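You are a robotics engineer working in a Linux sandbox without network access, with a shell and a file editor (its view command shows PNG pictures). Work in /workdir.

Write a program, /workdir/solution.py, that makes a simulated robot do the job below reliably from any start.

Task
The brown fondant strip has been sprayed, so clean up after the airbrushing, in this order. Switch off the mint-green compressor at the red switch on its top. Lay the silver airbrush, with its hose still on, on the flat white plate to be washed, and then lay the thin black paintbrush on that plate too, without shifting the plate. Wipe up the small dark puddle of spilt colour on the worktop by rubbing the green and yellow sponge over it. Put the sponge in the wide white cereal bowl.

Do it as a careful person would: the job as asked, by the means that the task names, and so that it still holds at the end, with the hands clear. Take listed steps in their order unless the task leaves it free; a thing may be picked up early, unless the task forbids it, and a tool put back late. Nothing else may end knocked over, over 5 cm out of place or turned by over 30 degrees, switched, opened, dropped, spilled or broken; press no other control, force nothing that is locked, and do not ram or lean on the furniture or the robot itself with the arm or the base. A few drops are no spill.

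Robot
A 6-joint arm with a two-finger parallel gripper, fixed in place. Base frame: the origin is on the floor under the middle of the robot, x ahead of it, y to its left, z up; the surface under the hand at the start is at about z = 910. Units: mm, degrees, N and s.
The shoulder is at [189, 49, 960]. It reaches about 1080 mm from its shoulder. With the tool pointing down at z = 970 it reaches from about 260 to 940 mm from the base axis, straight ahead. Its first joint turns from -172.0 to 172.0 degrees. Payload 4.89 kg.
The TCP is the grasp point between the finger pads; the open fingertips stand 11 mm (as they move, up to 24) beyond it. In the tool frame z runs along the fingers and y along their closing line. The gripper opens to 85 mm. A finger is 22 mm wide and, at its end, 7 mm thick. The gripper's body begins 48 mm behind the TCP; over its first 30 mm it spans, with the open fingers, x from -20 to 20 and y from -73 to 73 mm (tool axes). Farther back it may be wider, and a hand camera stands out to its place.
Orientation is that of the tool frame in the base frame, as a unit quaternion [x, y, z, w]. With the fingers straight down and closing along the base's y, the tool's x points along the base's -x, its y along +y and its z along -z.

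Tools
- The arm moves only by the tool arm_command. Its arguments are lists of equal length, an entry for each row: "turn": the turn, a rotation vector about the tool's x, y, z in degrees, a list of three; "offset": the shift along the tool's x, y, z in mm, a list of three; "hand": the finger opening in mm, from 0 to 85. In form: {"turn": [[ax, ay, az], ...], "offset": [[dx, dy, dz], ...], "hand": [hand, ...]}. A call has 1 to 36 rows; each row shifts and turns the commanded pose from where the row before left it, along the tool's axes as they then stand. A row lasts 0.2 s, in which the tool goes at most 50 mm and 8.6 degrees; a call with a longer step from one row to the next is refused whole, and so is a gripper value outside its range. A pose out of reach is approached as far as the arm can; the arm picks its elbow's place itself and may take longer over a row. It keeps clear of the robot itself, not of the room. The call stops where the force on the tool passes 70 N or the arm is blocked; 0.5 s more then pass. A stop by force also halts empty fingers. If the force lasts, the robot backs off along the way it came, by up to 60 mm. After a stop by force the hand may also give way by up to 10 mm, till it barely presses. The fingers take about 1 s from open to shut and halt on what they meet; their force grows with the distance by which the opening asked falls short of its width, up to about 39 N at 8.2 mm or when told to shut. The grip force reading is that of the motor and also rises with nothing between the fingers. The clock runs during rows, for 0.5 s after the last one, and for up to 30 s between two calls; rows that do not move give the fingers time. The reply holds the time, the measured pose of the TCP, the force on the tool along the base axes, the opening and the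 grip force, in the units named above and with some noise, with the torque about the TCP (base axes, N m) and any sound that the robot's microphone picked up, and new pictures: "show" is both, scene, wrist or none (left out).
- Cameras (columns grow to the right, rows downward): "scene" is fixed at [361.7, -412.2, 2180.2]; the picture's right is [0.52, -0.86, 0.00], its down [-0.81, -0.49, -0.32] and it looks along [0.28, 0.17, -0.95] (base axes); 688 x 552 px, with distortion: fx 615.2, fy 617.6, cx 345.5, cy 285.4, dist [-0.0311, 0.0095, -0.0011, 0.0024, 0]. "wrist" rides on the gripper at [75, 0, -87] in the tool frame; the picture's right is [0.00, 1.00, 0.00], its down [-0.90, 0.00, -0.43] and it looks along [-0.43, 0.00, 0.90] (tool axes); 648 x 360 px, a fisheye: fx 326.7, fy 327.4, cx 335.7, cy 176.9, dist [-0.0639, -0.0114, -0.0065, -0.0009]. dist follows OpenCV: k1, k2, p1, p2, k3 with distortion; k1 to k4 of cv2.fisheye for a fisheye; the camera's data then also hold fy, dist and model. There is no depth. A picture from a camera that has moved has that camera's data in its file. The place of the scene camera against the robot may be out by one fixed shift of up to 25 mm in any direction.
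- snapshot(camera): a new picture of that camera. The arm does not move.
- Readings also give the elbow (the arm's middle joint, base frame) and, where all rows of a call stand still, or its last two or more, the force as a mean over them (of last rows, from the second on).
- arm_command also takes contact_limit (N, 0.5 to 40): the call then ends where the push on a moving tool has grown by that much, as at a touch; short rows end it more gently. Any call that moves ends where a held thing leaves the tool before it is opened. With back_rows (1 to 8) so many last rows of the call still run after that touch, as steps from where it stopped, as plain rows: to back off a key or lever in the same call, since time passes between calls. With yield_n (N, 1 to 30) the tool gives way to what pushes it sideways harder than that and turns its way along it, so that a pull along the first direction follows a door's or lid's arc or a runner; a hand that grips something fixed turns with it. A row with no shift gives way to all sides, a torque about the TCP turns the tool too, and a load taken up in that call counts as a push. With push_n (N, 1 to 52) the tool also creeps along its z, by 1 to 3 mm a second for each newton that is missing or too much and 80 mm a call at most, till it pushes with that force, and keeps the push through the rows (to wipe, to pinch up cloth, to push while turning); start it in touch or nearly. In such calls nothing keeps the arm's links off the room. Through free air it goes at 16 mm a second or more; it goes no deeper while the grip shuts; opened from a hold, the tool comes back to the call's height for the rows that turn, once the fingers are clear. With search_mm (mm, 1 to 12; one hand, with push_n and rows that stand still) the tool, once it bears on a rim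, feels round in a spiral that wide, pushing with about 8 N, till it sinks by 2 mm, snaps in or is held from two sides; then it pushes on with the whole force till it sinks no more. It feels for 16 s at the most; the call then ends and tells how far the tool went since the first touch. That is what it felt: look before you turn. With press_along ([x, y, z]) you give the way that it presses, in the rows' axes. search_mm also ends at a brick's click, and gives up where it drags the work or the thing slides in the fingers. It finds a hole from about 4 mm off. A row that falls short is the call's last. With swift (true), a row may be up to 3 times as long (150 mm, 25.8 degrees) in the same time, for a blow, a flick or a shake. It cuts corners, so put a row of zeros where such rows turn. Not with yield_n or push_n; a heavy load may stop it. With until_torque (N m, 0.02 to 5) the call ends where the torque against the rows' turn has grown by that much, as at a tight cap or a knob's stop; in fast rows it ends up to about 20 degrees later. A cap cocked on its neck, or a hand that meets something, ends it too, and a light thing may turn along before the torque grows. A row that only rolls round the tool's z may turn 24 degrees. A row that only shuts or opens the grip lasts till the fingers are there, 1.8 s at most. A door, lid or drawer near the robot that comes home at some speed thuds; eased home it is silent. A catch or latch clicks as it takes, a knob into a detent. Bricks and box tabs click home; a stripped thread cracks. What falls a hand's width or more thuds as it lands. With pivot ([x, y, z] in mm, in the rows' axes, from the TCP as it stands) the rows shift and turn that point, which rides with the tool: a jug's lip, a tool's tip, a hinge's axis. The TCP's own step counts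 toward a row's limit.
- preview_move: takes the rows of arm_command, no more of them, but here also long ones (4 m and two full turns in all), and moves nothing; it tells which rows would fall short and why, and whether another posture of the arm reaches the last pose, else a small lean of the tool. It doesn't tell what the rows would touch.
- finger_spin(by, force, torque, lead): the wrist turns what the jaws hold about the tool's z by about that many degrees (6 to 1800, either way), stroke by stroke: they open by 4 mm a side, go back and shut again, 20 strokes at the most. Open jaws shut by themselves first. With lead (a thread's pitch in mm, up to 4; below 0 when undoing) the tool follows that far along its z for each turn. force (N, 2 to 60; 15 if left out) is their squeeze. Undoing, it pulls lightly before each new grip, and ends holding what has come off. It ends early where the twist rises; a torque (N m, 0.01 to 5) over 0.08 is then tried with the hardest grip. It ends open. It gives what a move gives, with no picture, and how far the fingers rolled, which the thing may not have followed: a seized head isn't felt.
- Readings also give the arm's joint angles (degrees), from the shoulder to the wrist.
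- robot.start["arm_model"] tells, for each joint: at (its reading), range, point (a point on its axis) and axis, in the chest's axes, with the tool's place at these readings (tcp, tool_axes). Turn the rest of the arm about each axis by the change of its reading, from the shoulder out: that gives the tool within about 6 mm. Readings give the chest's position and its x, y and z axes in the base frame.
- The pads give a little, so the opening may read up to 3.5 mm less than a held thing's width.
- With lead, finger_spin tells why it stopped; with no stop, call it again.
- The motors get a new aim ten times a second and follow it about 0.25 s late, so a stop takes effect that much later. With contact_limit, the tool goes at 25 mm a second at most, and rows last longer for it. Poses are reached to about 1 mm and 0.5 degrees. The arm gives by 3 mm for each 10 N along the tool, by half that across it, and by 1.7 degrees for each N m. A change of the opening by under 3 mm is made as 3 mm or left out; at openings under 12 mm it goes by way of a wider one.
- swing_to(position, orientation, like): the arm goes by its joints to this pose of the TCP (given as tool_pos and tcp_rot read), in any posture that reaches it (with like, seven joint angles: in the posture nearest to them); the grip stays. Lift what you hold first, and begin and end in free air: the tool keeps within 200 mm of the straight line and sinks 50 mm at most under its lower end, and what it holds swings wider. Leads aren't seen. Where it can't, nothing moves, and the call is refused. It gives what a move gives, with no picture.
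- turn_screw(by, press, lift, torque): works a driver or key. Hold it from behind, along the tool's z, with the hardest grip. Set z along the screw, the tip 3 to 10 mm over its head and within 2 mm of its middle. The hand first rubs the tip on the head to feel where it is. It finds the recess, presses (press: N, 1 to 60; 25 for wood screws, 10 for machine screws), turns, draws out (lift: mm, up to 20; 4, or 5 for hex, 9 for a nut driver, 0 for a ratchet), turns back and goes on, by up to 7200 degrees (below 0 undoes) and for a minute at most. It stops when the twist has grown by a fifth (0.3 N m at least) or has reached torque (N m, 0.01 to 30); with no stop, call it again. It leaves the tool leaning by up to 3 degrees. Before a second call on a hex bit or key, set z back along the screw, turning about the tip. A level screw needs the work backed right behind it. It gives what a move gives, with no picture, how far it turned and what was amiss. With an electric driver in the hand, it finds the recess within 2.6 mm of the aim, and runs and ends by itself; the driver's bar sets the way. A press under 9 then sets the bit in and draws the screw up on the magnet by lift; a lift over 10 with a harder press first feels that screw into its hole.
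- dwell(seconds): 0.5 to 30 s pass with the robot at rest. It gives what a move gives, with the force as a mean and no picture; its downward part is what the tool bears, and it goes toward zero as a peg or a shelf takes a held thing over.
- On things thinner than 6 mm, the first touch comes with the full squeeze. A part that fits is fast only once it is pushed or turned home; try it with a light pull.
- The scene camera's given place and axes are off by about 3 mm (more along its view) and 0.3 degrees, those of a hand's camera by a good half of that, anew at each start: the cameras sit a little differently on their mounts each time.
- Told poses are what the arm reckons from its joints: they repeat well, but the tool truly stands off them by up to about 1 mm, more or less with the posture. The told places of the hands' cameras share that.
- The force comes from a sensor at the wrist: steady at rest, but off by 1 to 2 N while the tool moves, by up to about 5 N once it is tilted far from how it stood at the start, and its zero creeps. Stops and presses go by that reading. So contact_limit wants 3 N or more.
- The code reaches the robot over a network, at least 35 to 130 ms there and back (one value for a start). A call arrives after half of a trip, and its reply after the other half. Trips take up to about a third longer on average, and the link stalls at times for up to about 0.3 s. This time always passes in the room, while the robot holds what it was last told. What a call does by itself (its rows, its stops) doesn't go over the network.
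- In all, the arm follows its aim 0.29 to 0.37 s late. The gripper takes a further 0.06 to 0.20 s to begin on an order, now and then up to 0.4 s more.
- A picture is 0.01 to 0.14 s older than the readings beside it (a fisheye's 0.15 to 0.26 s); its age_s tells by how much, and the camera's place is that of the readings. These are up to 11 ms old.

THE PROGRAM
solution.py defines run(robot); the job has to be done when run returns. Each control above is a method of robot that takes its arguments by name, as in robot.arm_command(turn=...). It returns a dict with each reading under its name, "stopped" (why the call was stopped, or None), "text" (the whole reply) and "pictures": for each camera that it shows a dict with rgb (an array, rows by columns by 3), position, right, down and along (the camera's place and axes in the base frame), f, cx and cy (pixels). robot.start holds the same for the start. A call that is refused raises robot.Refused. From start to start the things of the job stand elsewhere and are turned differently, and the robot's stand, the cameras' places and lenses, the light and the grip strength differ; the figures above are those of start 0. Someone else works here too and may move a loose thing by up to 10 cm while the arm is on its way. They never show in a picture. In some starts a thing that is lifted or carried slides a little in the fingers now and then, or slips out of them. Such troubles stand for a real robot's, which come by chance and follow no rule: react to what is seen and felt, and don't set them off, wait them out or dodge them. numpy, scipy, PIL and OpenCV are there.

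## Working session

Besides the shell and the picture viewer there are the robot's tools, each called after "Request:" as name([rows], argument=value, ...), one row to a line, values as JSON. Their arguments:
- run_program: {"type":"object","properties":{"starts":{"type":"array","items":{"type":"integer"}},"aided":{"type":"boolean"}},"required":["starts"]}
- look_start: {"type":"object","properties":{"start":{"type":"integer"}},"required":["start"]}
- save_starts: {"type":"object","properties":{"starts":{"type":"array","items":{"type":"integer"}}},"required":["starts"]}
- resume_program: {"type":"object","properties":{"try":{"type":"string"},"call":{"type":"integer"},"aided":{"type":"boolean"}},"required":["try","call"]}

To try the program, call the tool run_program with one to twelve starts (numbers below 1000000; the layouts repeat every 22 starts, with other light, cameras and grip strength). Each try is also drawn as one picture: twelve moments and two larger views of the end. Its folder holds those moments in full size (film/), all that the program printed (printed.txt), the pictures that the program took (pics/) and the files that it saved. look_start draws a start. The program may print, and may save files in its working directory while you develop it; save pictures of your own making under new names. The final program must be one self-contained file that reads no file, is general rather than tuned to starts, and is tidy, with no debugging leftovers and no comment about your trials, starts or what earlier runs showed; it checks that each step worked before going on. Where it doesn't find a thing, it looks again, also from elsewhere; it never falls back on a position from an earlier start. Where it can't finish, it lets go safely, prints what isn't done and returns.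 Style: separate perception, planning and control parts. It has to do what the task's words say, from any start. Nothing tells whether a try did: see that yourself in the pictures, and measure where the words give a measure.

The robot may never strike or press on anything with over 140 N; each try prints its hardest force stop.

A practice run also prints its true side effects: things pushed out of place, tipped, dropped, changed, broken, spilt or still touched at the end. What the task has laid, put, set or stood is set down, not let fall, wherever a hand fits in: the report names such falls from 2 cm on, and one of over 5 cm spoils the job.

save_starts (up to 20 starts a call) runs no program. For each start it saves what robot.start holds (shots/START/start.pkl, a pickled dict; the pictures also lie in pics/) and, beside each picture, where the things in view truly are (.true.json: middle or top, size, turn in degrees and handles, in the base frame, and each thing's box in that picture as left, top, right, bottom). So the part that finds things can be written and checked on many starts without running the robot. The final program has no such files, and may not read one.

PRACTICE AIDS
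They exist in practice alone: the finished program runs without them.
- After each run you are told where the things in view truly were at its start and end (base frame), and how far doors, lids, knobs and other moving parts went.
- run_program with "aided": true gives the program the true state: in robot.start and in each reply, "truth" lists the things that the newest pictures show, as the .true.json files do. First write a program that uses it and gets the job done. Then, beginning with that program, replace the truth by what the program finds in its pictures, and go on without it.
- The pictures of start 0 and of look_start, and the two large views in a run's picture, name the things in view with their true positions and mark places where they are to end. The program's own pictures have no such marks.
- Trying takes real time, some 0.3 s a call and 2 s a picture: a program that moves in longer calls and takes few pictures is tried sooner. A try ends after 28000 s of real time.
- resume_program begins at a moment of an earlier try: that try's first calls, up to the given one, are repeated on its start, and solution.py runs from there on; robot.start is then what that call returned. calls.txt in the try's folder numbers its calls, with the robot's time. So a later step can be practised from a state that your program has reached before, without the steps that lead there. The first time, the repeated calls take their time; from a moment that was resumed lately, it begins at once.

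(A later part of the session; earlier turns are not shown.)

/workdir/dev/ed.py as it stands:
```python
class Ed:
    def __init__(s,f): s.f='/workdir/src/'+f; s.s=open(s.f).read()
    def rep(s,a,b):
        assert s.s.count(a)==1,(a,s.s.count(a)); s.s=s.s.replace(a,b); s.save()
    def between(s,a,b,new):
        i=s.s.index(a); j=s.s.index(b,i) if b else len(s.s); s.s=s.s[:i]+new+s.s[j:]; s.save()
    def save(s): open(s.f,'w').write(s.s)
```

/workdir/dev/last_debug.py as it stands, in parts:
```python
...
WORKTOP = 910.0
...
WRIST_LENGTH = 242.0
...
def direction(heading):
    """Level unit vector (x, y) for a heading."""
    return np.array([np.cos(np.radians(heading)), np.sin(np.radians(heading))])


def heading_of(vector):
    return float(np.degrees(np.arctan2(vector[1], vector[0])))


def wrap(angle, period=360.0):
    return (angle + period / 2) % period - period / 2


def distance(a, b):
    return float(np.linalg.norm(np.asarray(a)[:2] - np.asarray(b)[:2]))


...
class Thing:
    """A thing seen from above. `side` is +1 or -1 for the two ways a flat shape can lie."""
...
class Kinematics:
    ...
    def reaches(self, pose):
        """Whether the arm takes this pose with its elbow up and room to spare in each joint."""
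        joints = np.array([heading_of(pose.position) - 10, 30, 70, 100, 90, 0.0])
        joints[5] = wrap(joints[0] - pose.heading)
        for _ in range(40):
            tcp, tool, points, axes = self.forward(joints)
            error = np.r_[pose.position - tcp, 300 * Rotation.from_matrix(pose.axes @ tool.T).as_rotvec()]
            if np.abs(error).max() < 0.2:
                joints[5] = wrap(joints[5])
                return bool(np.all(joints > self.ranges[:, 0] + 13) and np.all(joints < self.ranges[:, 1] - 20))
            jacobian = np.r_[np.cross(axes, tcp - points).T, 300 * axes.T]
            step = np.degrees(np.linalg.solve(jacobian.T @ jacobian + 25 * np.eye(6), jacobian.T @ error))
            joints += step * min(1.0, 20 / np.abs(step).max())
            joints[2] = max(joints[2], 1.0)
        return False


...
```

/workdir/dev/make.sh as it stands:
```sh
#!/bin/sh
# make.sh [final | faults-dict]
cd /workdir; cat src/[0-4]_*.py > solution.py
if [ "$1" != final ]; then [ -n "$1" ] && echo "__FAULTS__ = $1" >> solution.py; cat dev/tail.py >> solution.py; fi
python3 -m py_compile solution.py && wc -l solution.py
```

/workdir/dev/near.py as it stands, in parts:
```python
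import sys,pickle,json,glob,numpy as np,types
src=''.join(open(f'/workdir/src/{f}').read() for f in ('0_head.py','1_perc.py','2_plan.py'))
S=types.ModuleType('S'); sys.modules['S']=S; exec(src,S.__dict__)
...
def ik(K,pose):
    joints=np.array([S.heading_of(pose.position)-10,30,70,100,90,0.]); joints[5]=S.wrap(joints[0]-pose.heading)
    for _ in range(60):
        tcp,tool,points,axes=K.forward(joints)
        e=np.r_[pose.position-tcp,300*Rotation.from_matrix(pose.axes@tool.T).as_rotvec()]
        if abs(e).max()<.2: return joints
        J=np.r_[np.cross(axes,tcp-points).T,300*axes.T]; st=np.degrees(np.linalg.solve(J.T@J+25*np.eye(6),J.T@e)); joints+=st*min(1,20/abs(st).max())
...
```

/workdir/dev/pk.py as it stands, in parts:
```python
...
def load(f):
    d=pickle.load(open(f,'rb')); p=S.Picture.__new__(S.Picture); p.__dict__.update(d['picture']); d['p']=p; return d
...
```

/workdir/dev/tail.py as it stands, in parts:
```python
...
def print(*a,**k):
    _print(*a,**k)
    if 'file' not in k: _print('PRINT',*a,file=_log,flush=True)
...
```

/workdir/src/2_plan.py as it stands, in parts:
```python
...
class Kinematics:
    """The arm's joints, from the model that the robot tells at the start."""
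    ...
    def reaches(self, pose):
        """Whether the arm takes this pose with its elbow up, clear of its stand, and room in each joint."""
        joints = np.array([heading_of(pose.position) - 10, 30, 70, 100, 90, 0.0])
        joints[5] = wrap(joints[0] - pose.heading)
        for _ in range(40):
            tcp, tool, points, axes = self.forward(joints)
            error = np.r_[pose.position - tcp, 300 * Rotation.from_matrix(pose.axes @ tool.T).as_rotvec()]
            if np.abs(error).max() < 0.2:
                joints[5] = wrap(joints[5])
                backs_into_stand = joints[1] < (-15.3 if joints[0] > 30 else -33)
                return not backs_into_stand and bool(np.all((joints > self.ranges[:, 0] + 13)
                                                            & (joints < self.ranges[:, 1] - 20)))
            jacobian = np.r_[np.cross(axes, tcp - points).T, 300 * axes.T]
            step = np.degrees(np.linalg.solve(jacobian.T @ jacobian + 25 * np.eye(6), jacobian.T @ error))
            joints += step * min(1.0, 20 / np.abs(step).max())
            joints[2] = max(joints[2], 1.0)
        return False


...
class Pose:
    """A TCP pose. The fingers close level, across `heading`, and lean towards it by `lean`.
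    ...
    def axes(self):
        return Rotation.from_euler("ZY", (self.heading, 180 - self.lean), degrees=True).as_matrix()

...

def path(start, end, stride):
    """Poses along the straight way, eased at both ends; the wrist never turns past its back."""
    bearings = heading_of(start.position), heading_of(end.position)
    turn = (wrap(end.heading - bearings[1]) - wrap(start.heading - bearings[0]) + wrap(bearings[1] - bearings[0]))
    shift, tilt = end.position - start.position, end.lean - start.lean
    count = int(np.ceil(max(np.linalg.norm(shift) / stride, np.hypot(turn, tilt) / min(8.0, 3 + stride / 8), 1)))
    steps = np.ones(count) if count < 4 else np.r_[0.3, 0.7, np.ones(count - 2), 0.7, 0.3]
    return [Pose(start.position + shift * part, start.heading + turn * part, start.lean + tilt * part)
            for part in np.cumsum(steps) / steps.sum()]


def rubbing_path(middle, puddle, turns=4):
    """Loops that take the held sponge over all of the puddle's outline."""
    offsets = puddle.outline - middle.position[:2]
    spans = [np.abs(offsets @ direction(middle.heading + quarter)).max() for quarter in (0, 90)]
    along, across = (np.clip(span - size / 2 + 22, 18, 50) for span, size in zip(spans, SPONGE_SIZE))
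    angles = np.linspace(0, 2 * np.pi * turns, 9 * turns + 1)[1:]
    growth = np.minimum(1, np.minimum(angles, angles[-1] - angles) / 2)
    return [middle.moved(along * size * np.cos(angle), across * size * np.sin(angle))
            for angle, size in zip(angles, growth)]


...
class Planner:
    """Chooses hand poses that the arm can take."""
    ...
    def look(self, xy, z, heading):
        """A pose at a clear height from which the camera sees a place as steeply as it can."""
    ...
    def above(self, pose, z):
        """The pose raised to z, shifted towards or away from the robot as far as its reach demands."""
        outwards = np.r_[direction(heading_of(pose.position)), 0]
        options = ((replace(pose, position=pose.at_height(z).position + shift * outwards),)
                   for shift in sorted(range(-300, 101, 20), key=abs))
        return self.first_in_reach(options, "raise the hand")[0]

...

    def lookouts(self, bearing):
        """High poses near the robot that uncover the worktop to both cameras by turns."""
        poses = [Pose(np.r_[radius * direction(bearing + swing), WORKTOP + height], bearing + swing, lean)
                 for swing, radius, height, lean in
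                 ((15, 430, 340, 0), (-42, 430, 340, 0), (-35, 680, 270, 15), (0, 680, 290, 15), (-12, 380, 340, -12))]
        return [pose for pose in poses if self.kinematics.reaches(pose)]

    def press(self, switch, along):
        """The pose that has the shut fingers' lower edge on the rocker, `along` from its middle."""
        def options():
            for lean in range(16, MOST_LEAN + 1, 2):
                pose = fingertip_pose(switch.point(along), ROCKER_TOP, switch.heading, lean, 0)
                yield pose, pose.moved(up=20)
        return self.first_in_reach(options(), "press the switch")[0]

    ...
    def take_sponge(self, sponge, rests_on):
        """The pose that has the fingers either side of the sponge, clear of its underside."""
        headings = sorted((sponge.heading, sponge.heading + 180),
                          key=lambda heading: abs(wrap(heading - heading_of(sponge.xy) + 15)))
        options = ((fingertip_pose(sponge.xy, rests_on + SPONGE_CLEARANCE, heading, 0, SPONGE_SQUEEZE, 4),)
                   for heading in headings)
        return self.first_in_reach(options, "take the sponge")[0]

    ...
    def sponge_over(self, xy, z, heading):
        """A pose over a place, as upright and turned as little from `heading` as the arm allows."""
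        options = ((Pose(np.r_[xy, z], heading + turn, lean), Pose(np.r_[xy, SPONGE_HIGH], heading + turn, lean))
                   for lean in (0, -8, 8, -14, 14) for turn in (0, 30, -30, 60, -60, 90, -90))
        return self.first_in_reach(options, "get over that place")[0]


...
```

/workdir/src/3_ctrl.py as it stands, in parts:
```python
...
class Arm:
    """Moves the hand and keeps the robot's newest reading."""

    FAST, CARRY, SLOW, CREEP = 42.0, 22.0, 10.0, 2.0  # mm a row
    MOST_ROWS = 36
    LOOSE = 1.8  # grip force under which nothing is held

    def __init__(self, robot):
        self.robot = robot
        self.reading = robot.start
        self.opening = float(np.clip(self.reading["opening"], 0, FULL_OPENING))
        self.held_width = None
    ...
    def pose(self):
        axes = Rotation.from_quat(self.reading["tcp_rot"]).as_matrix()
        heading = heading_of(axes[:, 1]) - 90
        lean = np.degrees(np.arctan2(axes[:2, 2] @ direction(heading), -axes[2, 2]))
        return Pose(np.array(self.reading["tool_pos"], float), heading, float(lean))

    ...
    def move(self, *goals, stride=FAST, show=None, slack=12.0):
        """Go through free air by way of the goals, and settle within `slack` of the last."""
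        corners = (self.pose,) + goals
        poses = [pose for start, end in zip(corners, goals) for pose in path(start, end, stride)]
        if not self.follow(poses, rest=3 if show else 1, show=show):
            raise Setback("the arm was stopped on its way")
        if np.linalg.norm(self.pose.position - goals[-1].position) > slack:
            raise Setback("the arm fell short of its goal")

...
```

Request:
run_program(starts=[7,13,10,12], aided=true)

```text
start 7: the program ran to its end; ended at 235 s after 73 calls; force stops 0; side effects: none; picture: runs/030_start7/film.png
truly, at the start (base frame, mm): compressor switch middle [783.0, 704.0, 996.0], turned to 24.0 degrees (shut 0.0, open 24.0); airbrush middle [1070.0, 120.0, 916.0], turned -36.0 degrees; side plate middle [852.0, 241.0, 920.0], turned -125.0 degrees; fine paintbrush middle [723.0, -191.0, 914.0], turned 106.0 degrees; sponge middle [425.0, 270.0, 926.0]; small bowl top [232.0, 361.0, 918.0], turned -102.0 degrees; cereal bowl middle [232.0, 361.0, 944.0], turned -102.0 degrees
truly, at the end (base frame, mm): compressor switch middle [782.0, 704.0, 996.0], turned to -0.0 degrees (shut 0.0, open 24.0); airbrush middle [871.0, 210.0, 926.0], turned 24.0 degrees; side plate middle [852.0, 242.0, 920.0], turned -126.0 degrees; fine paintbrush middle [839.0, 258.0, 927.0], turned -141.0 degrees; sponge middle [229.0, 345.0, 951.0]; small bowl top [233.0, 347.0, 918.0], turned -106.0 degrees; cereal bowl middle [233.0, 347.0, 944.0], turned -106.0 degrees; striped cake middle [442.0, 612.0, 991.0], turned -45.0 degrees
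truly, parts that move: compressor switch turns from 0 (shut) to 24 (open) degrees: 24 at the start, -0 to 24 on the way, -0 at the end; pressure dial turns from 0 (shut) to 180 (open) degrees: 90 at the start, 90 to 90 on the way, 90 at the end; red colour flip lid turns from 0 (shut) to 165 (open) degrees: -0 at the start, -0 to -0 on the way, -0 at the end; blue colour flip lid turns from 0 (shut) to 165 (open) degrees: -0 at the start, -0 to -0 on the way, -0 at the end; brown colour flip lid turns from 0 (shut) to 165 (open) degrees: 104 at the start, 104 to 104 on the way, 104 at the end; airbrush trigger slides from 0 (shut) to 4 (open) mm: -0 at the start, -0 to -0 on the way, -0 at the end; stock cupboard drawer slides from 0 (shut) to 475 (open) mm: 0 at the start, 0 to 0 on the way, 0 at the end; top tool unit drawer slides from 0 (shut) to 475 (open) mm: 0 at the start, 0 to 0 on the way, 0 at the end
stow_sponge: the arm fell short of its goal
All done.

start 13: the program ran to its end; ended at 237 s after 73 calls; force stops 0; side effects: none; picture: runs/030_start13/film.png
truly, at the start (base frame, mm): compressor switch middle [783.0, 704.0, 996.0], turned to 24.0 degrees (shut 0.0, open 24.0); airbrush middle [1070.0, 119.0, 916.0], turned -36.0 degrees; side plate middle [889.0, 272.0, 921.0], turned 22.0 degrees; fine paintbrush middle [868.0, -290.0, 914.0], turned -157.0 degrees; sponge middle [549.0, 206.0, 926.0]; small bowl top [234.0, 371.0, 918.0], turned 64.0 degrees
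truly, at the end (base frame, mm): compressor switch middle [782.0, 703.0, 996.0], turned to -0.0 degrees (shut 0.0, open 24.0); airbrush middle [905.0, 241.0, 927.0], turned 14.0 degrees; side plate middle [889.0, 272.0, 921.0], turned 22.0 degrees; fine paintbrush middle [879.0, 291.0, 928.0], turned -151.0 degrees; sponge middle [230.0, 351.0, 951.0]; small bowl top [233.0, 352.0, 918.0], turned 59.0 degrees; cereal bowl middle [233.0, 352.0, 944.0], turned 59.0 degrees; striped cake middle [442.0, 612.0, 991.0], turned -45.0 degrees
truly, parts that move: compressor switch turns from 0 (shut) to 24 (open) degrees: 24 at the start, -0 to 24 on the way, -0 at the end; pressure dial turns from 0 (shut) to 180 (open) degrees: 90 at the start, 90 to 90 on the way, 90 at the end; red colour flip lid turns from 0 (shut) to 165 (open) degrees: -0 at the start, -0 to -0 on the way, -0 at the end; blue colour flip lid turns from 0 (shut) to 165 (open) degrees: -0 at the start, -0 to -0 on the way, -0 at the end; brown colour flip lid turns from 0 (shut) to 165 (open) degrees: 104 at the start, 104 to 104 on the way, 104 at the end; airbrush trigger slides from 0 (shut) to 4 (open) mm: -0 at the start, -0 to -0 on the way, -0 at the end; stock cupboard drawer slides from 0 (shut) to 475 (open) mm: 0 at the start, 0 to 0 on the way, 0 at the end; case lid turns from 0 (shut) to 115 (open) degrees: -0 at the start, -0 to -0 on the way, -0 at the end
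stow_sponge: the arm fell short of its goal
All done.

start 10: the program ran to its end; ended at 248 s after 89 calls; force stops 0; side effects: none; picture: runs/030_start10/film.png
truly, at the start (base frame, mm): compressor switch middle [783.0, 704.0, 996.0], turned to 24.0 degrees (shut 0.0, open 24.0); airbrush middle [1070.0, 119.0, 916.0], turned -36.0 degrees; side plate middle [828.0, 312.0, 920.0], turned -17.0 degrees; fine paintbrush middle [871.0, -140.0, 914.0], turned -35.0 degrees; sponge middle [525.0, 211.0, 926.0]; small bowl top [226.0, 368.0, 918.0], turned 173.0 degrees; cereal bowl middle [226.0, 368.0, 944.0], turned 173.0 degrees; striped cake middle [442.0, 612.0, 991.0], turned -45.0 degrees; baseball cake middle [226.0, 813.0, 1028.0], turned -20.0 degrees
truly, at the end (base frame, mm): compressor switch middle [782.0, 703.0, 996.0], turned to -0.0 degrees (shut 0.0, open 24.0); airbrush middle [843.0, 279.0, 927.0], turned 20.0 degrees; side plate middle [828.0, 312.0, 920.0], turned -17.0 degrees; fine paintbrush middle [814.0, 328.0, 927.0], turned 34.0 degrees; sponge middle [231.0, 333.0, 954.0]; small bowl top [229.0, 347.0, 918.0], turned 170.0 degrees; cereal bowl middle [229.0, 347.0, 944.0], turned 170.0 degrees; striped cake middle [442.0, 612.0, 991.0], turned -45.0 degrees
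truly, parts that move: compressor switch turns from 0 (shut) to 24 (open) degrees: 24 at the start, -0 to 24 on the way, -0 at the end; pressure dial turns from 0 (shut) to 180 (open) degrees: 90 at the start, 90 to 90 on the way, 90 at the end; red colour flip lid turns from 0 (shut) to 165 (open) degrees: -0 at the start, -0 to -0 on the way, -0 at the end; blue colour flip lid turns from 0 (shut) to 165 (open) degrees: -0 at the start, -0 to -0 on the way, -0 at the end; airbrush trigger slides from 0 (shut) to 4 (open) mm: -0 at the start, -0 to -0 on the way, -0 at the end; brown colour flip lid turns from 0 (shut) to 165 (open) degrees: 104 at the start, 104 to 104 on the way, 104 at the end; stock cupboard drawer slides from 0 (shut) to 475 (open) mm: 0 at the start, 0 to 0 on the way, 0 at the end; case lid turns from 0 (shut) to 115 (open) degrees: -0 at the start, -0 to -0 on the way, -0 at the end
stow_sponge: the arm fell short of its goal
stow_sponge: the arm fell short of its goal
stow_sponge: the arm fell short of its goal
stow_sponge: the arm fell short of its goal
stow_sponge: the arm fell short of its goal
stow_sponge: the arm fell short of its goal
stow_sponge: the arm fell short of its goal
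Not done: put the sponge in the bowl

start 12: the program ran to its end; ended at 188 s after 60 calls; force stops 0; side effects: none; picture: runs/030_start12/film.png
truly, at the start (base frame, mm): compressor switch middle [747.0, 740.0, 996.0], turned to 24.0 degrees (shut 0.0, open 24.0); airbrush middle [1035.0, 155.0, 916.0], turned -36.0 degrees; side plate middle [820.0, 278.0, 920.0], turned 21.0 degrees; fine paintbrush middle [656.0, -87.0, 914.0], turned 114.0 degrees; sponge middle [332.0, 177.0, 926.0]; small bowl top [232.0, 453.0, 918.0], turned -86.0 degrees
truly, at the end (base frame, mm): compressor switch middle [747.0, 739.0, 996.0], turned to -0.0 degrees (shut 0.0, open 24.0); airbrush middle [838.0, 246.0, 926.0], turned 24.0 degrees; side plate middle [820.0, 278.0, 920.0], turned 20.0 degrees; fine paintbrush middle [806.0, 294.0, 927.0], turned -142.0 degrees; sponge middle [230.0, 452.0, 950.0]; small bowl top [232.0, 453.0, 918.0], turned -86.0 degrees; cereal bowl middle [232.0, 453.0, 944.0], turned -86.0 degrees; striped cake middle [406.0, 647.0, 991.0], turned -45.0 degrees
truly, parts that move: compressor switch turns from 0 (shut) to 24 (open) degrees: 24 at the start, -0 to 24 on the way, -0 at the end; pressure dial turns from 0 (shut) to 180 (open) degrees: 90 at the start, 90 to 90 on the way, 90 at the end; red colour flip lid turns from 0 (shut) to 165 (open) degrees: -0 at the start, -0 to -0 on the way, -0 at the end; blue colour flip lid turns from 0 (shut) to 165 (open) degrees: -0 at the start, -0 to -0 on the way, -0 at the end; brown colour flip lid turns from 0 (shut) to 165 (open) degrees: 104 at the start, 104 to 104 on the way, 104 at the end; airbrush trigger slides from 0 (shut) to 4 (open) mm: -0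 at the start, -0 to -0 on the way, -0 at the end; stock cupboard drawer slides from 0 (shut) to 475 (open) mm: 0 at the start, 0 to 0 on the way, 0 at the end; top tool unit drawer slides from 0 (shut) to 475 (open) mm: 0 at the start, 0 to 0 on the way, 0 at the end
All done.
```

```bash
cd /workdir; for s in 10 7; do grep -n "" runs/030_start$s/log.txt | cut -c1-190 | grep -A16 BLIND; echo; done
```

```text
67:   BLIND bowl
68:   TRUTH 159.8 sponge [ 235.  383. 1091.] None None tcp [236.3, 382.6, 1115.0]
69:   TRUTH 161.3 sponge [ 233.  339. 1095.] None None tcp [234.8, 338.0, 1118.5]
70:161.3 cmd  [234.8, 338.0, 1118.5] lean -2 F [0.4, -0.3, -0.4] open 47.1 4.5 ['out of reach, approached as far as the arm can: ro']
71:PRINT stow_sponge: the arm fell short of its goal
72:   TRUTH 179.7 sponge [235. 338. 948.] None None tcp [237.5, 337.6, 963.3]
73:   TRUTH 179.7 small bowl [227. 365. 926.] 174.0 None tcp [237.5, 337.6, 963.3]
74:179.7 cmd {'contact_limit': 4.5} [237.5, 337.6, 963.3] lean -2 F [-0.9, 1.0, 4.4] open 47.7 5.7 ['stopped in row 11: the force on the tool changed b']
75:181.5 cmd {'contact_limit': 4.5} [235.5, 338.4, 960.5] lean -2 F [-0.1, 1.1, 5.7] open 47.7 5.7 ['stopped in row 6: the force on the tool changed by']
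76:183.4 cmd {'contact_limit': 4.5} [234.5, 337.1, 958.7] lean -2 F [0.7, 1.0, 6.5] open 47.7 6.9 ['stopped in row 6: the force on the tool changed by']
77:185.0 cmd {'contact_limit': 4.5} [234.8, 338.3, 958.1] lean -2 F [0.6, 1.3, 6.5] open 47.7 6.1 ['stopped in row 5: the force on the tool changed by']
78:   touch 27.7
79:   TRUTH 187.2 sponge [231. 333. 954.] None None tcp [234.8, 338.3, 958.0]
80:   TRUTH 187.2 small bowl [229. 347. 918.] 170.0 None tcp [234.8, 338.3, 958.0]
81:187.2 cmd  [234.8, 338.3, 958.0] lean -2 F [-0.5, 0.3, 0.8] open 85.2 0.0 
82:192.7 #29 find bowl W  [([228, 345], 0, 0.85)] err -0.7 -1.5 0.0
83:194.2 #30 find sponge W {'rests_on': 934.0} [([229, 338], 167, 0.8), ([229, 338], 167, 0.4)] err 2.8 -4.1 0.0

70:   BLIND bowl
71:   TRUTH 166.1 sponge [ 241.  376. 1092.] None None tcp [241.4, 376.0, 1114.7]
72:   TRUTH 167.6 sponge [ 235.  339. 1095.] None None tcp [236.0, 338.5, 1117.7]
73:167.6 cmd  [236.0, 338.5, 1117.7] lean -2 F [0.8, -0.2, -0.3] open 48.0 5.0 ['out of reach, approached as far as the arm can: ro']
74:PRINT stow_sponge: the arm fell short of its goal
75:   TRUTH 186.3 sponge [237. 339. 947.] None None tcp [238.1, 338.4, 960.5]
76:186.3 cmd {'contact_limit': 4.5} [238.1, 338.4, 960.5] lean -2 F [-0.6, 1.1, 3.7] open 48.4 5.5 ['stopped in row 11: the force on the tool changed b']
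77:188.1 cmd {'contact_limit': 4.5} [236.6, 337.7, 957.2] lean -2 F [0.3, 2.2, 4.5] open 48.4 5.4 ['stopped in row 6: the force on the tool changed by']
78:189.8 cmd {'contact_limit': 4.5} [236.2, 339.2, 955.9] lean -2 F [0.2, 1.8, 4.6] open 48.4 5.7 ['stopped in row 5: the force on the tool changed by']
79:   touch 25.7
80:   TRUTH 191.7 sponge [234. 336. 953.] None None tcp [236.3, 339.4, 956.0]
81:   TRUTH 191.7 small bowl [233. 347. 918.] -106.0 None tcp [236.3, 339.4, 956.0]
82:191.7 cmd  [236.3, 339.4, 956.0] lean -2 F [0.4, -0.1, 0.2] open 85.0 0.1 
83:197.6 #31 find bowl W  [([232, 345], 0, 0.93)] err -1.1 -1.7 0.0
84:199.1 #32 find sponge W {'rests_on': 934.0} [([233, 339], 157, 0.89), ([233, 339], 157, 0.44)] err 2.2 -2.6 0.0
85:202.1 cmd  [226.9, 344.9, 1073.4] lean 0 F [0.3, 0.1, 0.1] open 85.0 0.0 ['out of reach, approached as far as the arm can: ro']
86:202.1 #33 find sponge W {'rests_on': 934.0} [([237, 338], 155, 0.75), ([237, 338], 155, 0.37)] err -2.0 -3.7 0.0
```

```bash
cd /workdir; python3 - <<'E'
import sys; sys.path.insert(0,'dev')
from ed import Ed
p=Ed('2_plan.py')
p.rep('''                backs_into_stand = joints[1] < (-15.3 if joints[0] > 30 else -33)
                return not backs_into_stand and bool(np.all((joints > self.ranges[:, 0] + 13)
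                                                            & (joints < self.ranges[:, 1] - 20)))
''','''                return bool(np.all(joints > self.ranges[:, 0] + 13) and np.all(joints < self.ranges[:, 1] - 20))
''')
p.rep('''        joints = np.array([heading_of(pose.position) - 10, 30''','''        if distance(clear_of_stand(pose).position, pose.position) > 1:
            return False
        joints = np.array([heading_of(pose.position) - 10, 30''')
p.rep('''def path(start, end, stride):''','''def clear_of_stand(pose):
    """The pose, moved outwards if the elbow would otherwise back into the robot's own stand."""
    wrist = pose.position - WRIST_LENGTH * pose.axes[:, 2]
    bearing = heading_of(wrist)
    nearest = np.interp(wrist[2] - WORKTOP, (280, 360, 440), (388, 412, 428)) - np.interp(bearing, (20, 46), (90, 0))
    shift = max(0.0, nearest - np.linalg.norm(wrist[:2]))
    return replace(pose, position=pose.position + np.r_[shift * direction(bearing), 0])


def path(start, end, stride):''')
p.rep('''    return [Pose(start.position + shift * part, start.heading + turn * part, start.lean + tilt * part)
''','''    return [clear_of_stand(Pose(start.position + shift * part, start.heading + turn * part, start.lean + tilt * part))
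''')
c=Ed('3_ctrl.py')
c.rep("42.0, 22.0","38.0, 22.0")
c.rep("goals[-1].position) > slack:","poses[-1].position) > slack:")
E
sh dev/make.sh "{'blind bowl':[1]}"; python3 - <<'E'
import sys; sys.path.insert(0,'/workdir/dev')
from near import *
K=S.Kinematics(pickle.load(open('/workdir/shots/7/start.pkl','rb'))); P=S.Planner(K)
for b,r in ((58,429),(58,410),(58,390),(58,370),(3,362),(3,320),(28,376),(40,376),(45,360)):
    xy=r*S.direction(b); o=[]
    for f in (lambda:P.sponge_over(xy,963,-20),lambda:P.look(xy,950,b),lambda:P.above(S.Pose(np.r_[xy,1030],-20),1115),lambda:P.take_sponge(S.Thing(xy,20),910)):
        try: q=f(); o.append((int(np.hypot(*q.position[:2])),int(q.heading),q.lean,ik(K,q)[:2].round().tolist()))
        except S.Setback as e: o.append('X')
    print(b,r,o)
print([ (np.hypot(*p.position[:2]).round(), round(p.heading)) for p in P.lookouts(42)], [ (np.hypot(*p.position[:2]).round(), round(p.heading)) for p in P.lookouts(0)])
rng=np.random.default_rng(0); worst=0; wt=0
for i in range(3000):
    a,b=[S.clear_of_stand(S.Pose(np.r_[rng.uniform(330,700)*S.direction(rng.uniform(-50,70)),rng.uniform(950,1250)],rng.uniform(-90,90),rng.uniform(-12,40))) for _ in range(2)]
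    ps=[a]+S.path(a,b,38)
    worst=max(worst,max(np.linalg.norm(p.position-q.position) for p,q in zip(ps,ps[1:])))
    wt=max(wt,max(np.degrees(Rotation.from_matrix(p.axes.T@q.axes).magnitude()) for p,q in zip(ps,ps[1:])))
print(worst,wt)
E
```

```text
1605 solution.py
58 429 [(428, -20, 0, [46.0, -10.0]), (436, 58, 0, [46.0, -14.0]), (428, -20, 0.0, [46.0, -16.0]), (428, 20, 0, [46.0, -8.0])]
58 410 [(409, -20, -8, [40.0, -13.0]), (435, 58, -6, [47.0, -11.0]), (430, -20, 0.0, [46.0, -15.0]), (409, 20, 0, [45.0, -11.0])]
58 390 [(390, 10, -8, [41.0, -14.0]), (415, 58, -6, [46.0, -14.0]), (430, -20, 0.0, [46.0, -15.0]), (390, 20, 0, [44.0, -15.0])]
58 370 [(370, 10, -14, [38.0, -14.0]), (413, 58, -12, [47.0, -10.0]), (430, -20, 0.0, [46.0, -15.0]), 'X']
3 362 [(362, -20, 0, [-23.0, -28.0]), (369, 3, 0, [-22.0, -30.0]), (362, -20, 0.0, [-23.0, -31.0]), (362, 20, 0, [-23.0, -26.0])]
3 320 [(320, -20, -8, [-26.0, -31.0]), (345, 3, -6, [-22.0, -29.0]), (340, -20, 0.0, [-25.0, -35.0]), (320, 20, 0, [-27.0, -36.0])]
28 376 [(376, -20, 0, [9.0, -23.0]), (383, 28, 0, [9.0, -26.0]), (376, -20, 0.0, [9.0, -27.0]), (376, 20, 0, [9.0, -22.0])]
40 376 [(376, -20, -8, [19.0, -20.0]), (401, 40, -6, [25.0, -18.0]), (415, -20, 0.0, [25.0, -20.0]), (376, 20, 0, [23.0, -20.0])]
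45 360 [(360, -20, -14, [20.0, -20.0]), (403, 45, -12, [32.0, -13.0]), (440, -20, 0.0, [31.0, -16.0]), 'X']
[(np.float64(430.0), 57), (np.float64(430.0), 0), (np.float64(680.0), 7), (np.float64(680.0), 42), (np.float64(380.0), 30)] [(np.float64(430.0), 15), (np.float64(430.0), -42), (np.float64(680.0), -35), (np.float64(680.0), 0), (np.float64(380.0), -12)]
109.1418535986216 7.749122004495286
```

```bash
cd /workdir; cat src/0_head.py src/1_perc.py src/2_plan.py src/3_ctrl.py > solution.py; cat >> solution.py <<'E'

def run(robot):
    arm=Arm(robot); K=Kinematics(robot.start)
    def ok(goal, via):
        position=np.array(arm.reading['tool_pos'],float); axes=Rotation.from_quat(arm.reading['tcp_rot']).as_matrix(); T=[];O=[]
        for p in via+[goal]:
            T.append(Rotation.from_matrix(axes.T@p.axes).as_rotvec(degrees=True).tolist()); O.append((axes.T@(p.position-position)).tolist()); position,axes=p.position,p.axes
        t=robot.preview_move(turn=T,offset=O,hand=[85]*len(T))['text']
        return t
    import re
    b0=heading_of(arm.pose.position)
    for b in (-70,-62,-56,-50,-44,44,46,48,50,52,54,57,65):
        out=[]
        for z in (950,1030,1125,1180,1250):
            via=[Pose(np.r_[600*direction(x),1200],x) for x in np.linspace(b0,b,4)]+[Pose(np.r_[600*direction(b),z],b)]
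            t=ok(Pose(np.r_[300*direction(b),z],b),via)
            m=re.search(r'row 6: ([^;]*); short by ([\d.]+)',t)
            out.append(f"{300+float(m.group(2)):.0f}" if m else ('-' if 'every' in t else '?'))
        print(b,*out)
E
```

```text
(no output)
```

Request:
run_program(starts=[10,5], aided=true)

```text
start 10: the program ran to its end; ended at 5 s after 65 calls; force stops 0; side effects: sponge was laid on the spill, not wiped over it; picture: runs/031_start10/film.png
truly, at the start (base frame, mm): compressor switch middle [783.0, 704.0, 996.0], turned to 24.0 degrees (shut 0.0, open 24.0); airbrush middle [1070.0, 119.0, 916.0], turned -36.0 degrees; side plate middle [828.0, 312.0, 920.0], turned -17.0 degrees; fine paintbrush middle [871.0, -140.0, 914.0], turned -35.0 degrees; sponge middle [525.0, 211.0, 926.0]; small bowl top [226.0, 368.0, 918.0], turned 173.0 degrees; cereal bowl middle [226.0, 368.0, 944.0], turned 173.0 degrees; striped cake middle [442.0, 612.0, 991.0], turned -45.0 degrees; baseball cake middle [226.0, 813.0, 1028.0], turned -20.0 degrees
truly, at the end (base frame, mm): compressor switch middle [783.0, 704.0, 996.0], turned to 24.0 degrees (shut 0.0, open 24.0); airbrush middle [1070.0, 119.0, 916.0], turned -36.0 degrees; side plate middle [828.0, 312.0, 920.0], turned -17.0 degrees; fine paintbrush middle [871.0, -140.0, 914.0], turned -35.0 degrees; sponge middle [525.0, 211.0, 926.0]; small bowl top [226.0, 368.0, 918.0], turned 173.0 degrees; cereal bowl middle [226.0, 368.0, 944.0], turned 173.0 degrees; striped cake middle [442.0, 612.0, 991.0], turned -45.0 degrees; baseball cake middle [226.0, 813.0, 1028.0], turned -20.0 degrees
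truly, parts that move: compressor switch turns from 0 (shut) to 24 (open) degrees: 24 at the start, 24 to 24 on the way, 24 at the end
-70 - - - - 464
-62 - - - - 450
-56 - - - - 413
-50 - - - - 343
-44 - - - - -
44 - - - - -
46 - - - - -
48 - 361 383 - -
50 358 391 403 396 371
52 368 399 410 405 384
54 373 404 415 410 391
57 376 406 419 415 396
65 378 408 420 416 400

start 5: the program ran to its end; ended at 4 s after 65 calls; force stops 0; side effects: sponge was laid on the spill, not wiped over it; picture: runs/031_start5/film.png
truly, at the start (base frame, mm): compressor switch middle [1051.0, 44.0, 996.0], turned to 24.0 degrees (shut 0.0, open 24.0); airbrush middle [841.0, -572.0, 916.0], turned -81.0 degrees; side plate middle [803.0, -283.0, 920.0], turned 162.0 degrees; fine paintbrush middle [427.0, -588.0, 914.0], turned 27.0 degrees; sponge middle [390.0, -140.0, 926.0]; small bowl top [521.0, 164.0, 918.0], turned -82.0 degrees; cereal bowl middle [521.0, 164.0, 944.0], turned -82.0 degrees
truly, at the end (base frame, mm): compressor switch middle [1051.0, 44.0, 996.0], turned to 24.0 degrees (shut 0.0, open 24.0); airbrush middle [841.0, -572.0, 916.0], turned -81.0 degrees; side plate middle [803.0, -283.0, 920.0], turned 162.0 degrees; fine paintbrush middle [427.0, -588.0, 914.0], turned 27.0 degrees; sponge middle [390.0, -140.0, 926.0]; small bowl top [521.0, 164.0, 918.0], turned -82.0 degrees; cereal bowl middle [521.0, 164.0, 944.0], turned -82.0 degrees
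truly, parts that move: compressor switch turns from 0 (shut) to 24 (open) degrees: 24 at the start, 24 to 24 on the way, 24 at the end
-70 - - - - 459
-62 - - - - 361
-56 - - - - 315
-50 - - - - -
-44 - - - - -
44 - - - - -
46 - - - - -
48 - 358 381 - -
50 358 391 403 395 370
52 368 399 410 405 384
54 373 403 415 410 391
57 376 406 419 415 396
65 379 408 420 416 400
```

```bash
cd /workdir; python3 - <<'E'
import sys; sys.path.insert(0,'dev')
from ed import Ed
p=Ed('2_plan.py')
p.rep("np.interp(bearing, (20, 46), (90, 0))","np.interp(bearing, (34, 48), (100, 0))")
p.between('def path(start','def rubbing_path','''def path(start, end, stride):
    """Poses along the straight way, eased at both ends; the wrist never turns past its back."""
    bearings = heading_of(start.position), heading_of(end.position)
    turn = wrap(end.heading - bearings[1]) - wrap(start.heading - bearings[0]) + wrap(bearings[1] - bearings[0])
    shift, tilt = end.position - start.position, end.lean - start.lean

    def at(part):
        return clear_of_stand(Pose(start.position + shift * part, start.heading + turn * part, start.lean + tilt * part))

    pace = 20 * np.linalg.norm(np.diff([at(part).position for part in np.linspace(0, 1, 21)], axis=0), axis=1).max()
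    count = int(np.ceil(max(pace / stride, np.hypot(turn, tilt) / min(8.0, 3 + stride / 8), 1)))
    steps = np.ones(count) if count < 4 else np.r_[0.3, 0.7, np.ones(count - 2), 0.7, 0.3]
    return [at(part) for part in np.cumsum(steps) / steps.sum()]


''')
p.between('    def lookouts(self','    def press(','''    def lookouts(self, bearing):
        """High poses near the robot that uncover the worktop to both cameras by turns."""
        poses = []
        for swing, radius, height, lean in ((15, 430, 340, 0), (-42, 430, 340, 0), (-35, 680, 270, 15),
                                            (0, 680, 290, 15), (-12, 380, 340, -12)):
            heading = max(bearing + swing, -48.0)  # farther right the raised wrist meets the stand
            poses.append(Pose(np.r_[radius * direction(heading), WORKTOP + height], heading, lean))
        return [pose for pose in poses if self.kinematics.reaches(pose)]

''')
c=Ed('3_ctrl.py')
c.rep("38.0, 22.0","42.0, 22.0")
E
sh dev/make.sh "{'blind bowl':[1]}"; python3 - <<'E'
import sys,time; sys.path.insert(0,'/workdir/dev')
from near import *
K=S.Kinematics(pickle.load(open('/workdir/shots/7/start.pkl','rb'))); P=S.Planner(K)
rng=np.random.default_rng(0); worst=0; wt=0; t=time.time()
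for i in range(3000):
    a,b=[S.clear_of_stand(S.Pose(np.r_[rng.uniform(330,700)*S.direction(rng.uniform(-50,70)),rng.uniform(950,1250)],rng.uniform(-90,90),rng.uniform(-12,40))) for _ in range(2)]
    ps=[a]+S.path(a,b,42)
    worst=max(worst,max(np.linalg.norm(p.position-q.position) for p,q in zip(ps,ps[1:])))
    wt=max(wt,max(np.degrees(Rotation.from_matrix(p.axes.T@q.axes).magnitude()) for p,q in zip(ps,ps[1:])))
print(worst,wt,time.time()-t)
print([ (int(np.hypot(*p.position[:2])), round(p.heading)) for p in P.lookouts(42)], [ (int(np.hypot(*p.position[:2])), round(p.heading)) for p in P.lookouts(0)])
E
```

```text
1611 solution.py
49.896989670841215 7.999805373423614 5.478589057922363
[(430, 57), (430, 0), (679, 7), (680, 42), (380, 30)] [(430, 15), (430, -42), (680, -35), (680, 0), (380, -12)]
```

Request:
run_program(starts=[7,13,10], aided=true)

```text
start 7: the program ran to its end; ended at 192 s after 58 calls; force stops 0; side effects: none; picture: runs/032_start7/film.png
truly, at the start (base frame, mm): compressor switch middle [783.0, 704.0, 996.0], turned to 24.0 degrees (shut 0.0, open 24.0); airbrush middle [1070.0, 120.0, 916.0], turned -36.0 degrees; side plate middle [852.0, 241.0, 920.0], turned -125.0 degrees; fine paintbrush middle [723.0, -191.0, 914.0], turned 106.0 degrees; sponge middle [425.0, 270.0, 926.0]; small bowl top [232.0, 361.0, 918.0], turned -102.0 degrees; cereal bowl middle [232.0, 361.0, 944.0], turned -102.0 degrees
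truly, at the end (base frame, mm): compressor switch middle [782.0, 704.0, 996.0], turned to -0.0 degrees (shut 0.0, open 24.0); airbrush middle [870.0, 209.0, 927.0], turned 24.0 degrees; side plate middle [852.0, 241.0, 920.0], turned -125.0 degrees; fine paintbrush middle [838.0, 257.0, 927.0], turned -141.0 degrees; sponge middle [231.0, 361.0, 951.0]; small bowl top [232.0, 361.0, 918.0], turned -102.0 degrees; cereal bowl middle [232.0, 361.0, 944.0], turned -102.0 degrees; striped cake middle [442.0, 612.0, 991.0], turned -45.0 degrees
truly, parts that move: compressor switch turns from 0 (shut) to 24 (open) degrees: 24 at the start, -0 to 24 on the way, -0 at the end; pressure dial turns from 0 (shut) to 180 (open) degrees: 90 at the start, 90 to 90 on the way, 90 at the end; red colour flip lid turns from 0 (shut) to 165 (open) degrees: -0 at the start, -0 to -0 on the way, -0 at the end; blue colour flip lid turns from 0 (shut) to 165 (open) degrees: -0 at the start, -0 to -0 on the way, -0 at the end; brown colour flip lid turns from 0 (shut) to 165 (open) degrees: 104 at the start, 104 to 104 on the way, 104 at the end; airbrush trigger slides from 0 (shut) to 4 (open) mm: -0 at the start, -0 to -0 on the way, -0 at the end; stock cupboard drawer slides from 0 (shut) to 475 (open) mm: 0 at the start, 0 to 0 on the way, 0 at the end; top tool unit drawer slides from 0 (shut) to 475 (open) mm: 0 at the start, 0 to 0 on the way, 0 at the end
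All done.

start 13: the program ran to its end; ended at 200 s after 60 calls; force stops 0; side effects: none; picture: runs/032_start13/film.png
truly, at the start (base frame, mm): compressor switch middle [783.0, 704.0, 996.0], turned to 24.0 degrees (shut 0.0, open 24.0); airbrush middle [1070.0, 119.0, 916.0], turned -36.0 degrees; side plate middle [889.0, 272.0, 921.0], turned 22.0 degrees; fine paintbrush middle [868.0, -290.0, 914.0], turned -157.0 degrees; sponge middle [549.0, 206.0, 926.0]; small bowl top [234.0, 371.0, 918.0], turned 64.0 degrees
truly, at the end (base frame, mm): compressor switch middle [782.0, 703.0, 996.0], turned to -0.0 degrees (shut 0.0, open 24.0); airbrush middle [906.0, 241.0, 927.0], turned 14.0 degrees; side plate middle [889.0, 272.0, 921.0], turned 22.0 degrees; fine paintbrush middle [879.0, 290.0, 928.0], turned -151.0 degrees; sponge middle [234.0, 371.0, 950.0]; small bowl top [234.0, 371.0, 918.0], turned 64.0 degrees; cereal bowl middle [234.0, 371.0, 944.0], turned 64.0 degrees; striped cake middle [442.0, 612.0, 991.0], turned -45.0 degrees
truly, parts that move: compressor switch turns from 0 (shut) to 24 (open) degrees: 24 at the start, -0 to 24 on the way, -0 at the end; pressure dial turns from 0 (shut) to 180 (open) degrees: 90 at the start, 90 to 90 on the way, 90 at the end; red colour flip lid turns from 0 (shut) to 165 (open) degrees: -0 at the start, -0 to -0 on the way, -0 at the end; blue colour flip lid turns from 0 (shut) to 165 (open) degrees: -0 at the start, -0 to -0 on the way, -0 at the end; brown colour flip lid turns from 0 (shut) to 165 (open) degrees: 104 at the start, 104 to 104 on the way, 104 at the end; airbrush trigger slides from 0 (shut) to 4 (open) mm: -0 at the start, -0 to -0 on the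 way, -0 at the end; stock cupboard drawer slides from 0 (shut) to 475 (open) mm: 0 at the start, 0 to 0 on the way, 0 at the end; case lid turns from 0 (shut) to 115 (open) degrees: -0 at the start, -0 to -0 on the way, -0 at the end
All done.

start 10: the program ran to its end; ended at 184 s after 57 calls; force stops 0; side effects: none; picture: runs/032_start10/film.png
truly, at the start (base frame, mm): compressor switch middle [783.0, 704.0, 996.0], turned to 24.0 degrees (shut 0.0, open 24.0); airbrush middle [1070.0, 119.0, 916.0], turned -36.0 degrees; side plate middle [828.0, 312.0, 920.0], turned -17.0 degrees; fine paintbrush middle [871.0, -140.0, 914.0], turned -35.0 degrees; sponge middle [525.0, 211.0, 926.0]; small bowl top [226.0, 368.0, 918.0], turned 173.0 degrees; cereal bowl middle [226.0, 368.0, 944.0], turned 173.0 degrees; striped cake middle [442.0, 612.0, 991.0], turned -45.0 degrees; baseball cake middle [226.0, 813.0, 1028.0], turned -20.0 degrees
truly, at the end (base frame, mm): compressor switch middle [782.0, 703.0, 996.0], turned to -0.0 degrees (shut 0.0, open 24.0); airbrush middle [841.0, 277.0, 927.0], turned 20.0 degrees; side plate middle [828.0, 312.0, 920.0], turned -17.0 degrees; fine paintbrush middle [814.0, 328.0, 927.0], turned 34.0 degrees; sponge middle [225.0, 368.0, 950.0]; small bowl top [226.0, 368.0, 918.0], turned 173.0 degrees; cereal bowl middle [226.0, 368.0, 944.0], turned 173.0 degrees; striped cake middle [442.0, 612.0, 991.0], turned -45.0 degrees
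truly, parts that move: compressor switch turns from 0 (shut) to 24 (open) degrees: 24 at the start, -0 to 24 on the way, -0 at the end; pressure dial turns from 0 (shut) to 180 (open) degrees: 90 at the start, 90 to 90 on the way, 90 at the end; red colour flip lid turns from 0 (shut) to 165 (open) degrees: -0 at the start, -0 to -0 on the way, -0 at the end; blue colour flip lid turns from 0 (shut) to 165 (open) degrees: -0 at the start, -0 to -0 on the way, -0 at the end; airbrush trigger slides from 0 (shut) to 4 (open) mm: -0 at the start, -0 to -0 on the way, -0 at the end; brown colour flip lid turns from 0 (shut) to 165 (open) degrees: 104 at the start, 104 to 104 on the way, 104 at the end; stock cupboard drawer slides from 0 (shut) to 475 (open) mm: 0 at the start, 0 to 0 on the way, 0 at the end; case lid turns from 0 (shut) to 115 (open) degrees: -0 at the start, -0 to -0 on the way, -0 at the end
All done.
```

```bash
cd /workdir; sh dev/make.sh final; python3 - <<'E'
import ast,re,collections
src=open('solution.py').read(); t=ast.parse(src)
words=collections.Counter(re.findall(r'[A-Za-z_]\w*',src))
names=set()
for n in ast.walk(t):
    if isinstance(n,(ast.FunctionDef,ast.ClassDef)): names.add(n.name)
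    if isinstance(n,ast.Name) and isinstance(n.ctx,ast.Store): names.add(n.id)
    if isinstance(n,ast.Attribute) and isinstance(n.ctx,ast.Store): names.add(n.attr)
    if isinstance(n,ast.alias): names.add((n.asname or n.name).split('.')[0])
print('once:',[n for n in names if words[n]<2])
for f in ast.walk(t):
    if isinstance(f,ast.FunctionDef):
        st={n.id for n in ast.walk(f) if isinstance(n,ast.Name) and isinstance(n.ctx,ast.Store)}|{a.arg for a in f.args.args}
        ld={n.id for n in ast.walk(f) if isinstance(n,ast.Name) and isinstance(n.ctx,ast.Load)}
        u=st-ld-{'_','self'}
        if u: print(f.name,u)
for i,l in enumerate(src.split('\n'),1):
    if len(l)>120: print(i,len(l),l.strip()[:150])
E
grep -n "self.eye\|\.eye\b\|self.fisheye\|\.fisheye" solution.py; grep -n -B3 -A1 "^# ====" solution.py | grep -A4 -B1 "return np.array(\[tool.point" 
```

```text
1491 solution.py
once: []
lay_paintbrush {'scout'}
101 132 return np.array([tool.point(*spot) for spot in spots(along + np.linspace(-half_width, half_width, 13), np.r_[-across, across])])
378 126 if view.at(red, disc.xy + np.concatenate([ring(radius * part, 180) for part in (0.5, 0.8, 1.08)])).mean() < 0.015]
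454 122 if len(starts) < 12 and all(distance(pose, other) > 15 or abs(wrap(pose[2] - other[2])) > 30 for other in starts):
579 121 dark = np.clip(1.6 - 2 * cuts / cuts[:, np.abs(across) > 9].mean(axis=1, keepdims=True), 0, 1) * (np.abs(across) < 9)
763 121 return clear_of_stand(Pose(start.position + shift * part, start.heading + turn * part, start.lean + tilt * part))
785 128 return np.where(radius > PLATE_RADIUS + 1, WORKTOP, np.interp(radius, (PLATE_WELL, PLATE_RADIUS), (PLATE_FLOOR, PLATE_RIM)))
918 123 take = fingertip_pose(brush.point(grip.along), grip.floor, brush.heading + back, lean, SLIM_OPENING, 4)
919 128 lay = fingertip_pose(goal.point(-grip.along if back else grip.along), PLATE_FLOOR, goal.heading, lean, 8, 4)
1214 125 for thing in best_first(self.find(kind, self.scene(), near, reach) + self.find(kind, self.wrist(), near, reach)):
117:        self.fisheye = data.get("model") == "fisheye"
125:        if self.fisheye:
216:        self.step, self.z, self.eye = step, z, picture.position
641:        turn, shift, points, axes = np.eye(3), np.zeros(3), [], []
671:            step = np.degrees(np.linalg.solve(jacobian.T @ jacobian + 25 * np.eye(6), jacobian.T @ error))
100-    across = np.arange(9, SLIM_OPENING / 2 + 9, 2)
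101-    return np.array([tool.point(*spot) for spot in spots(along + np.linspace(-half_width, half_width, 13), np.r_[-across, across])])
102-
103:# ======================================================================================
104-# Perception
105:# ======================================================================================
```

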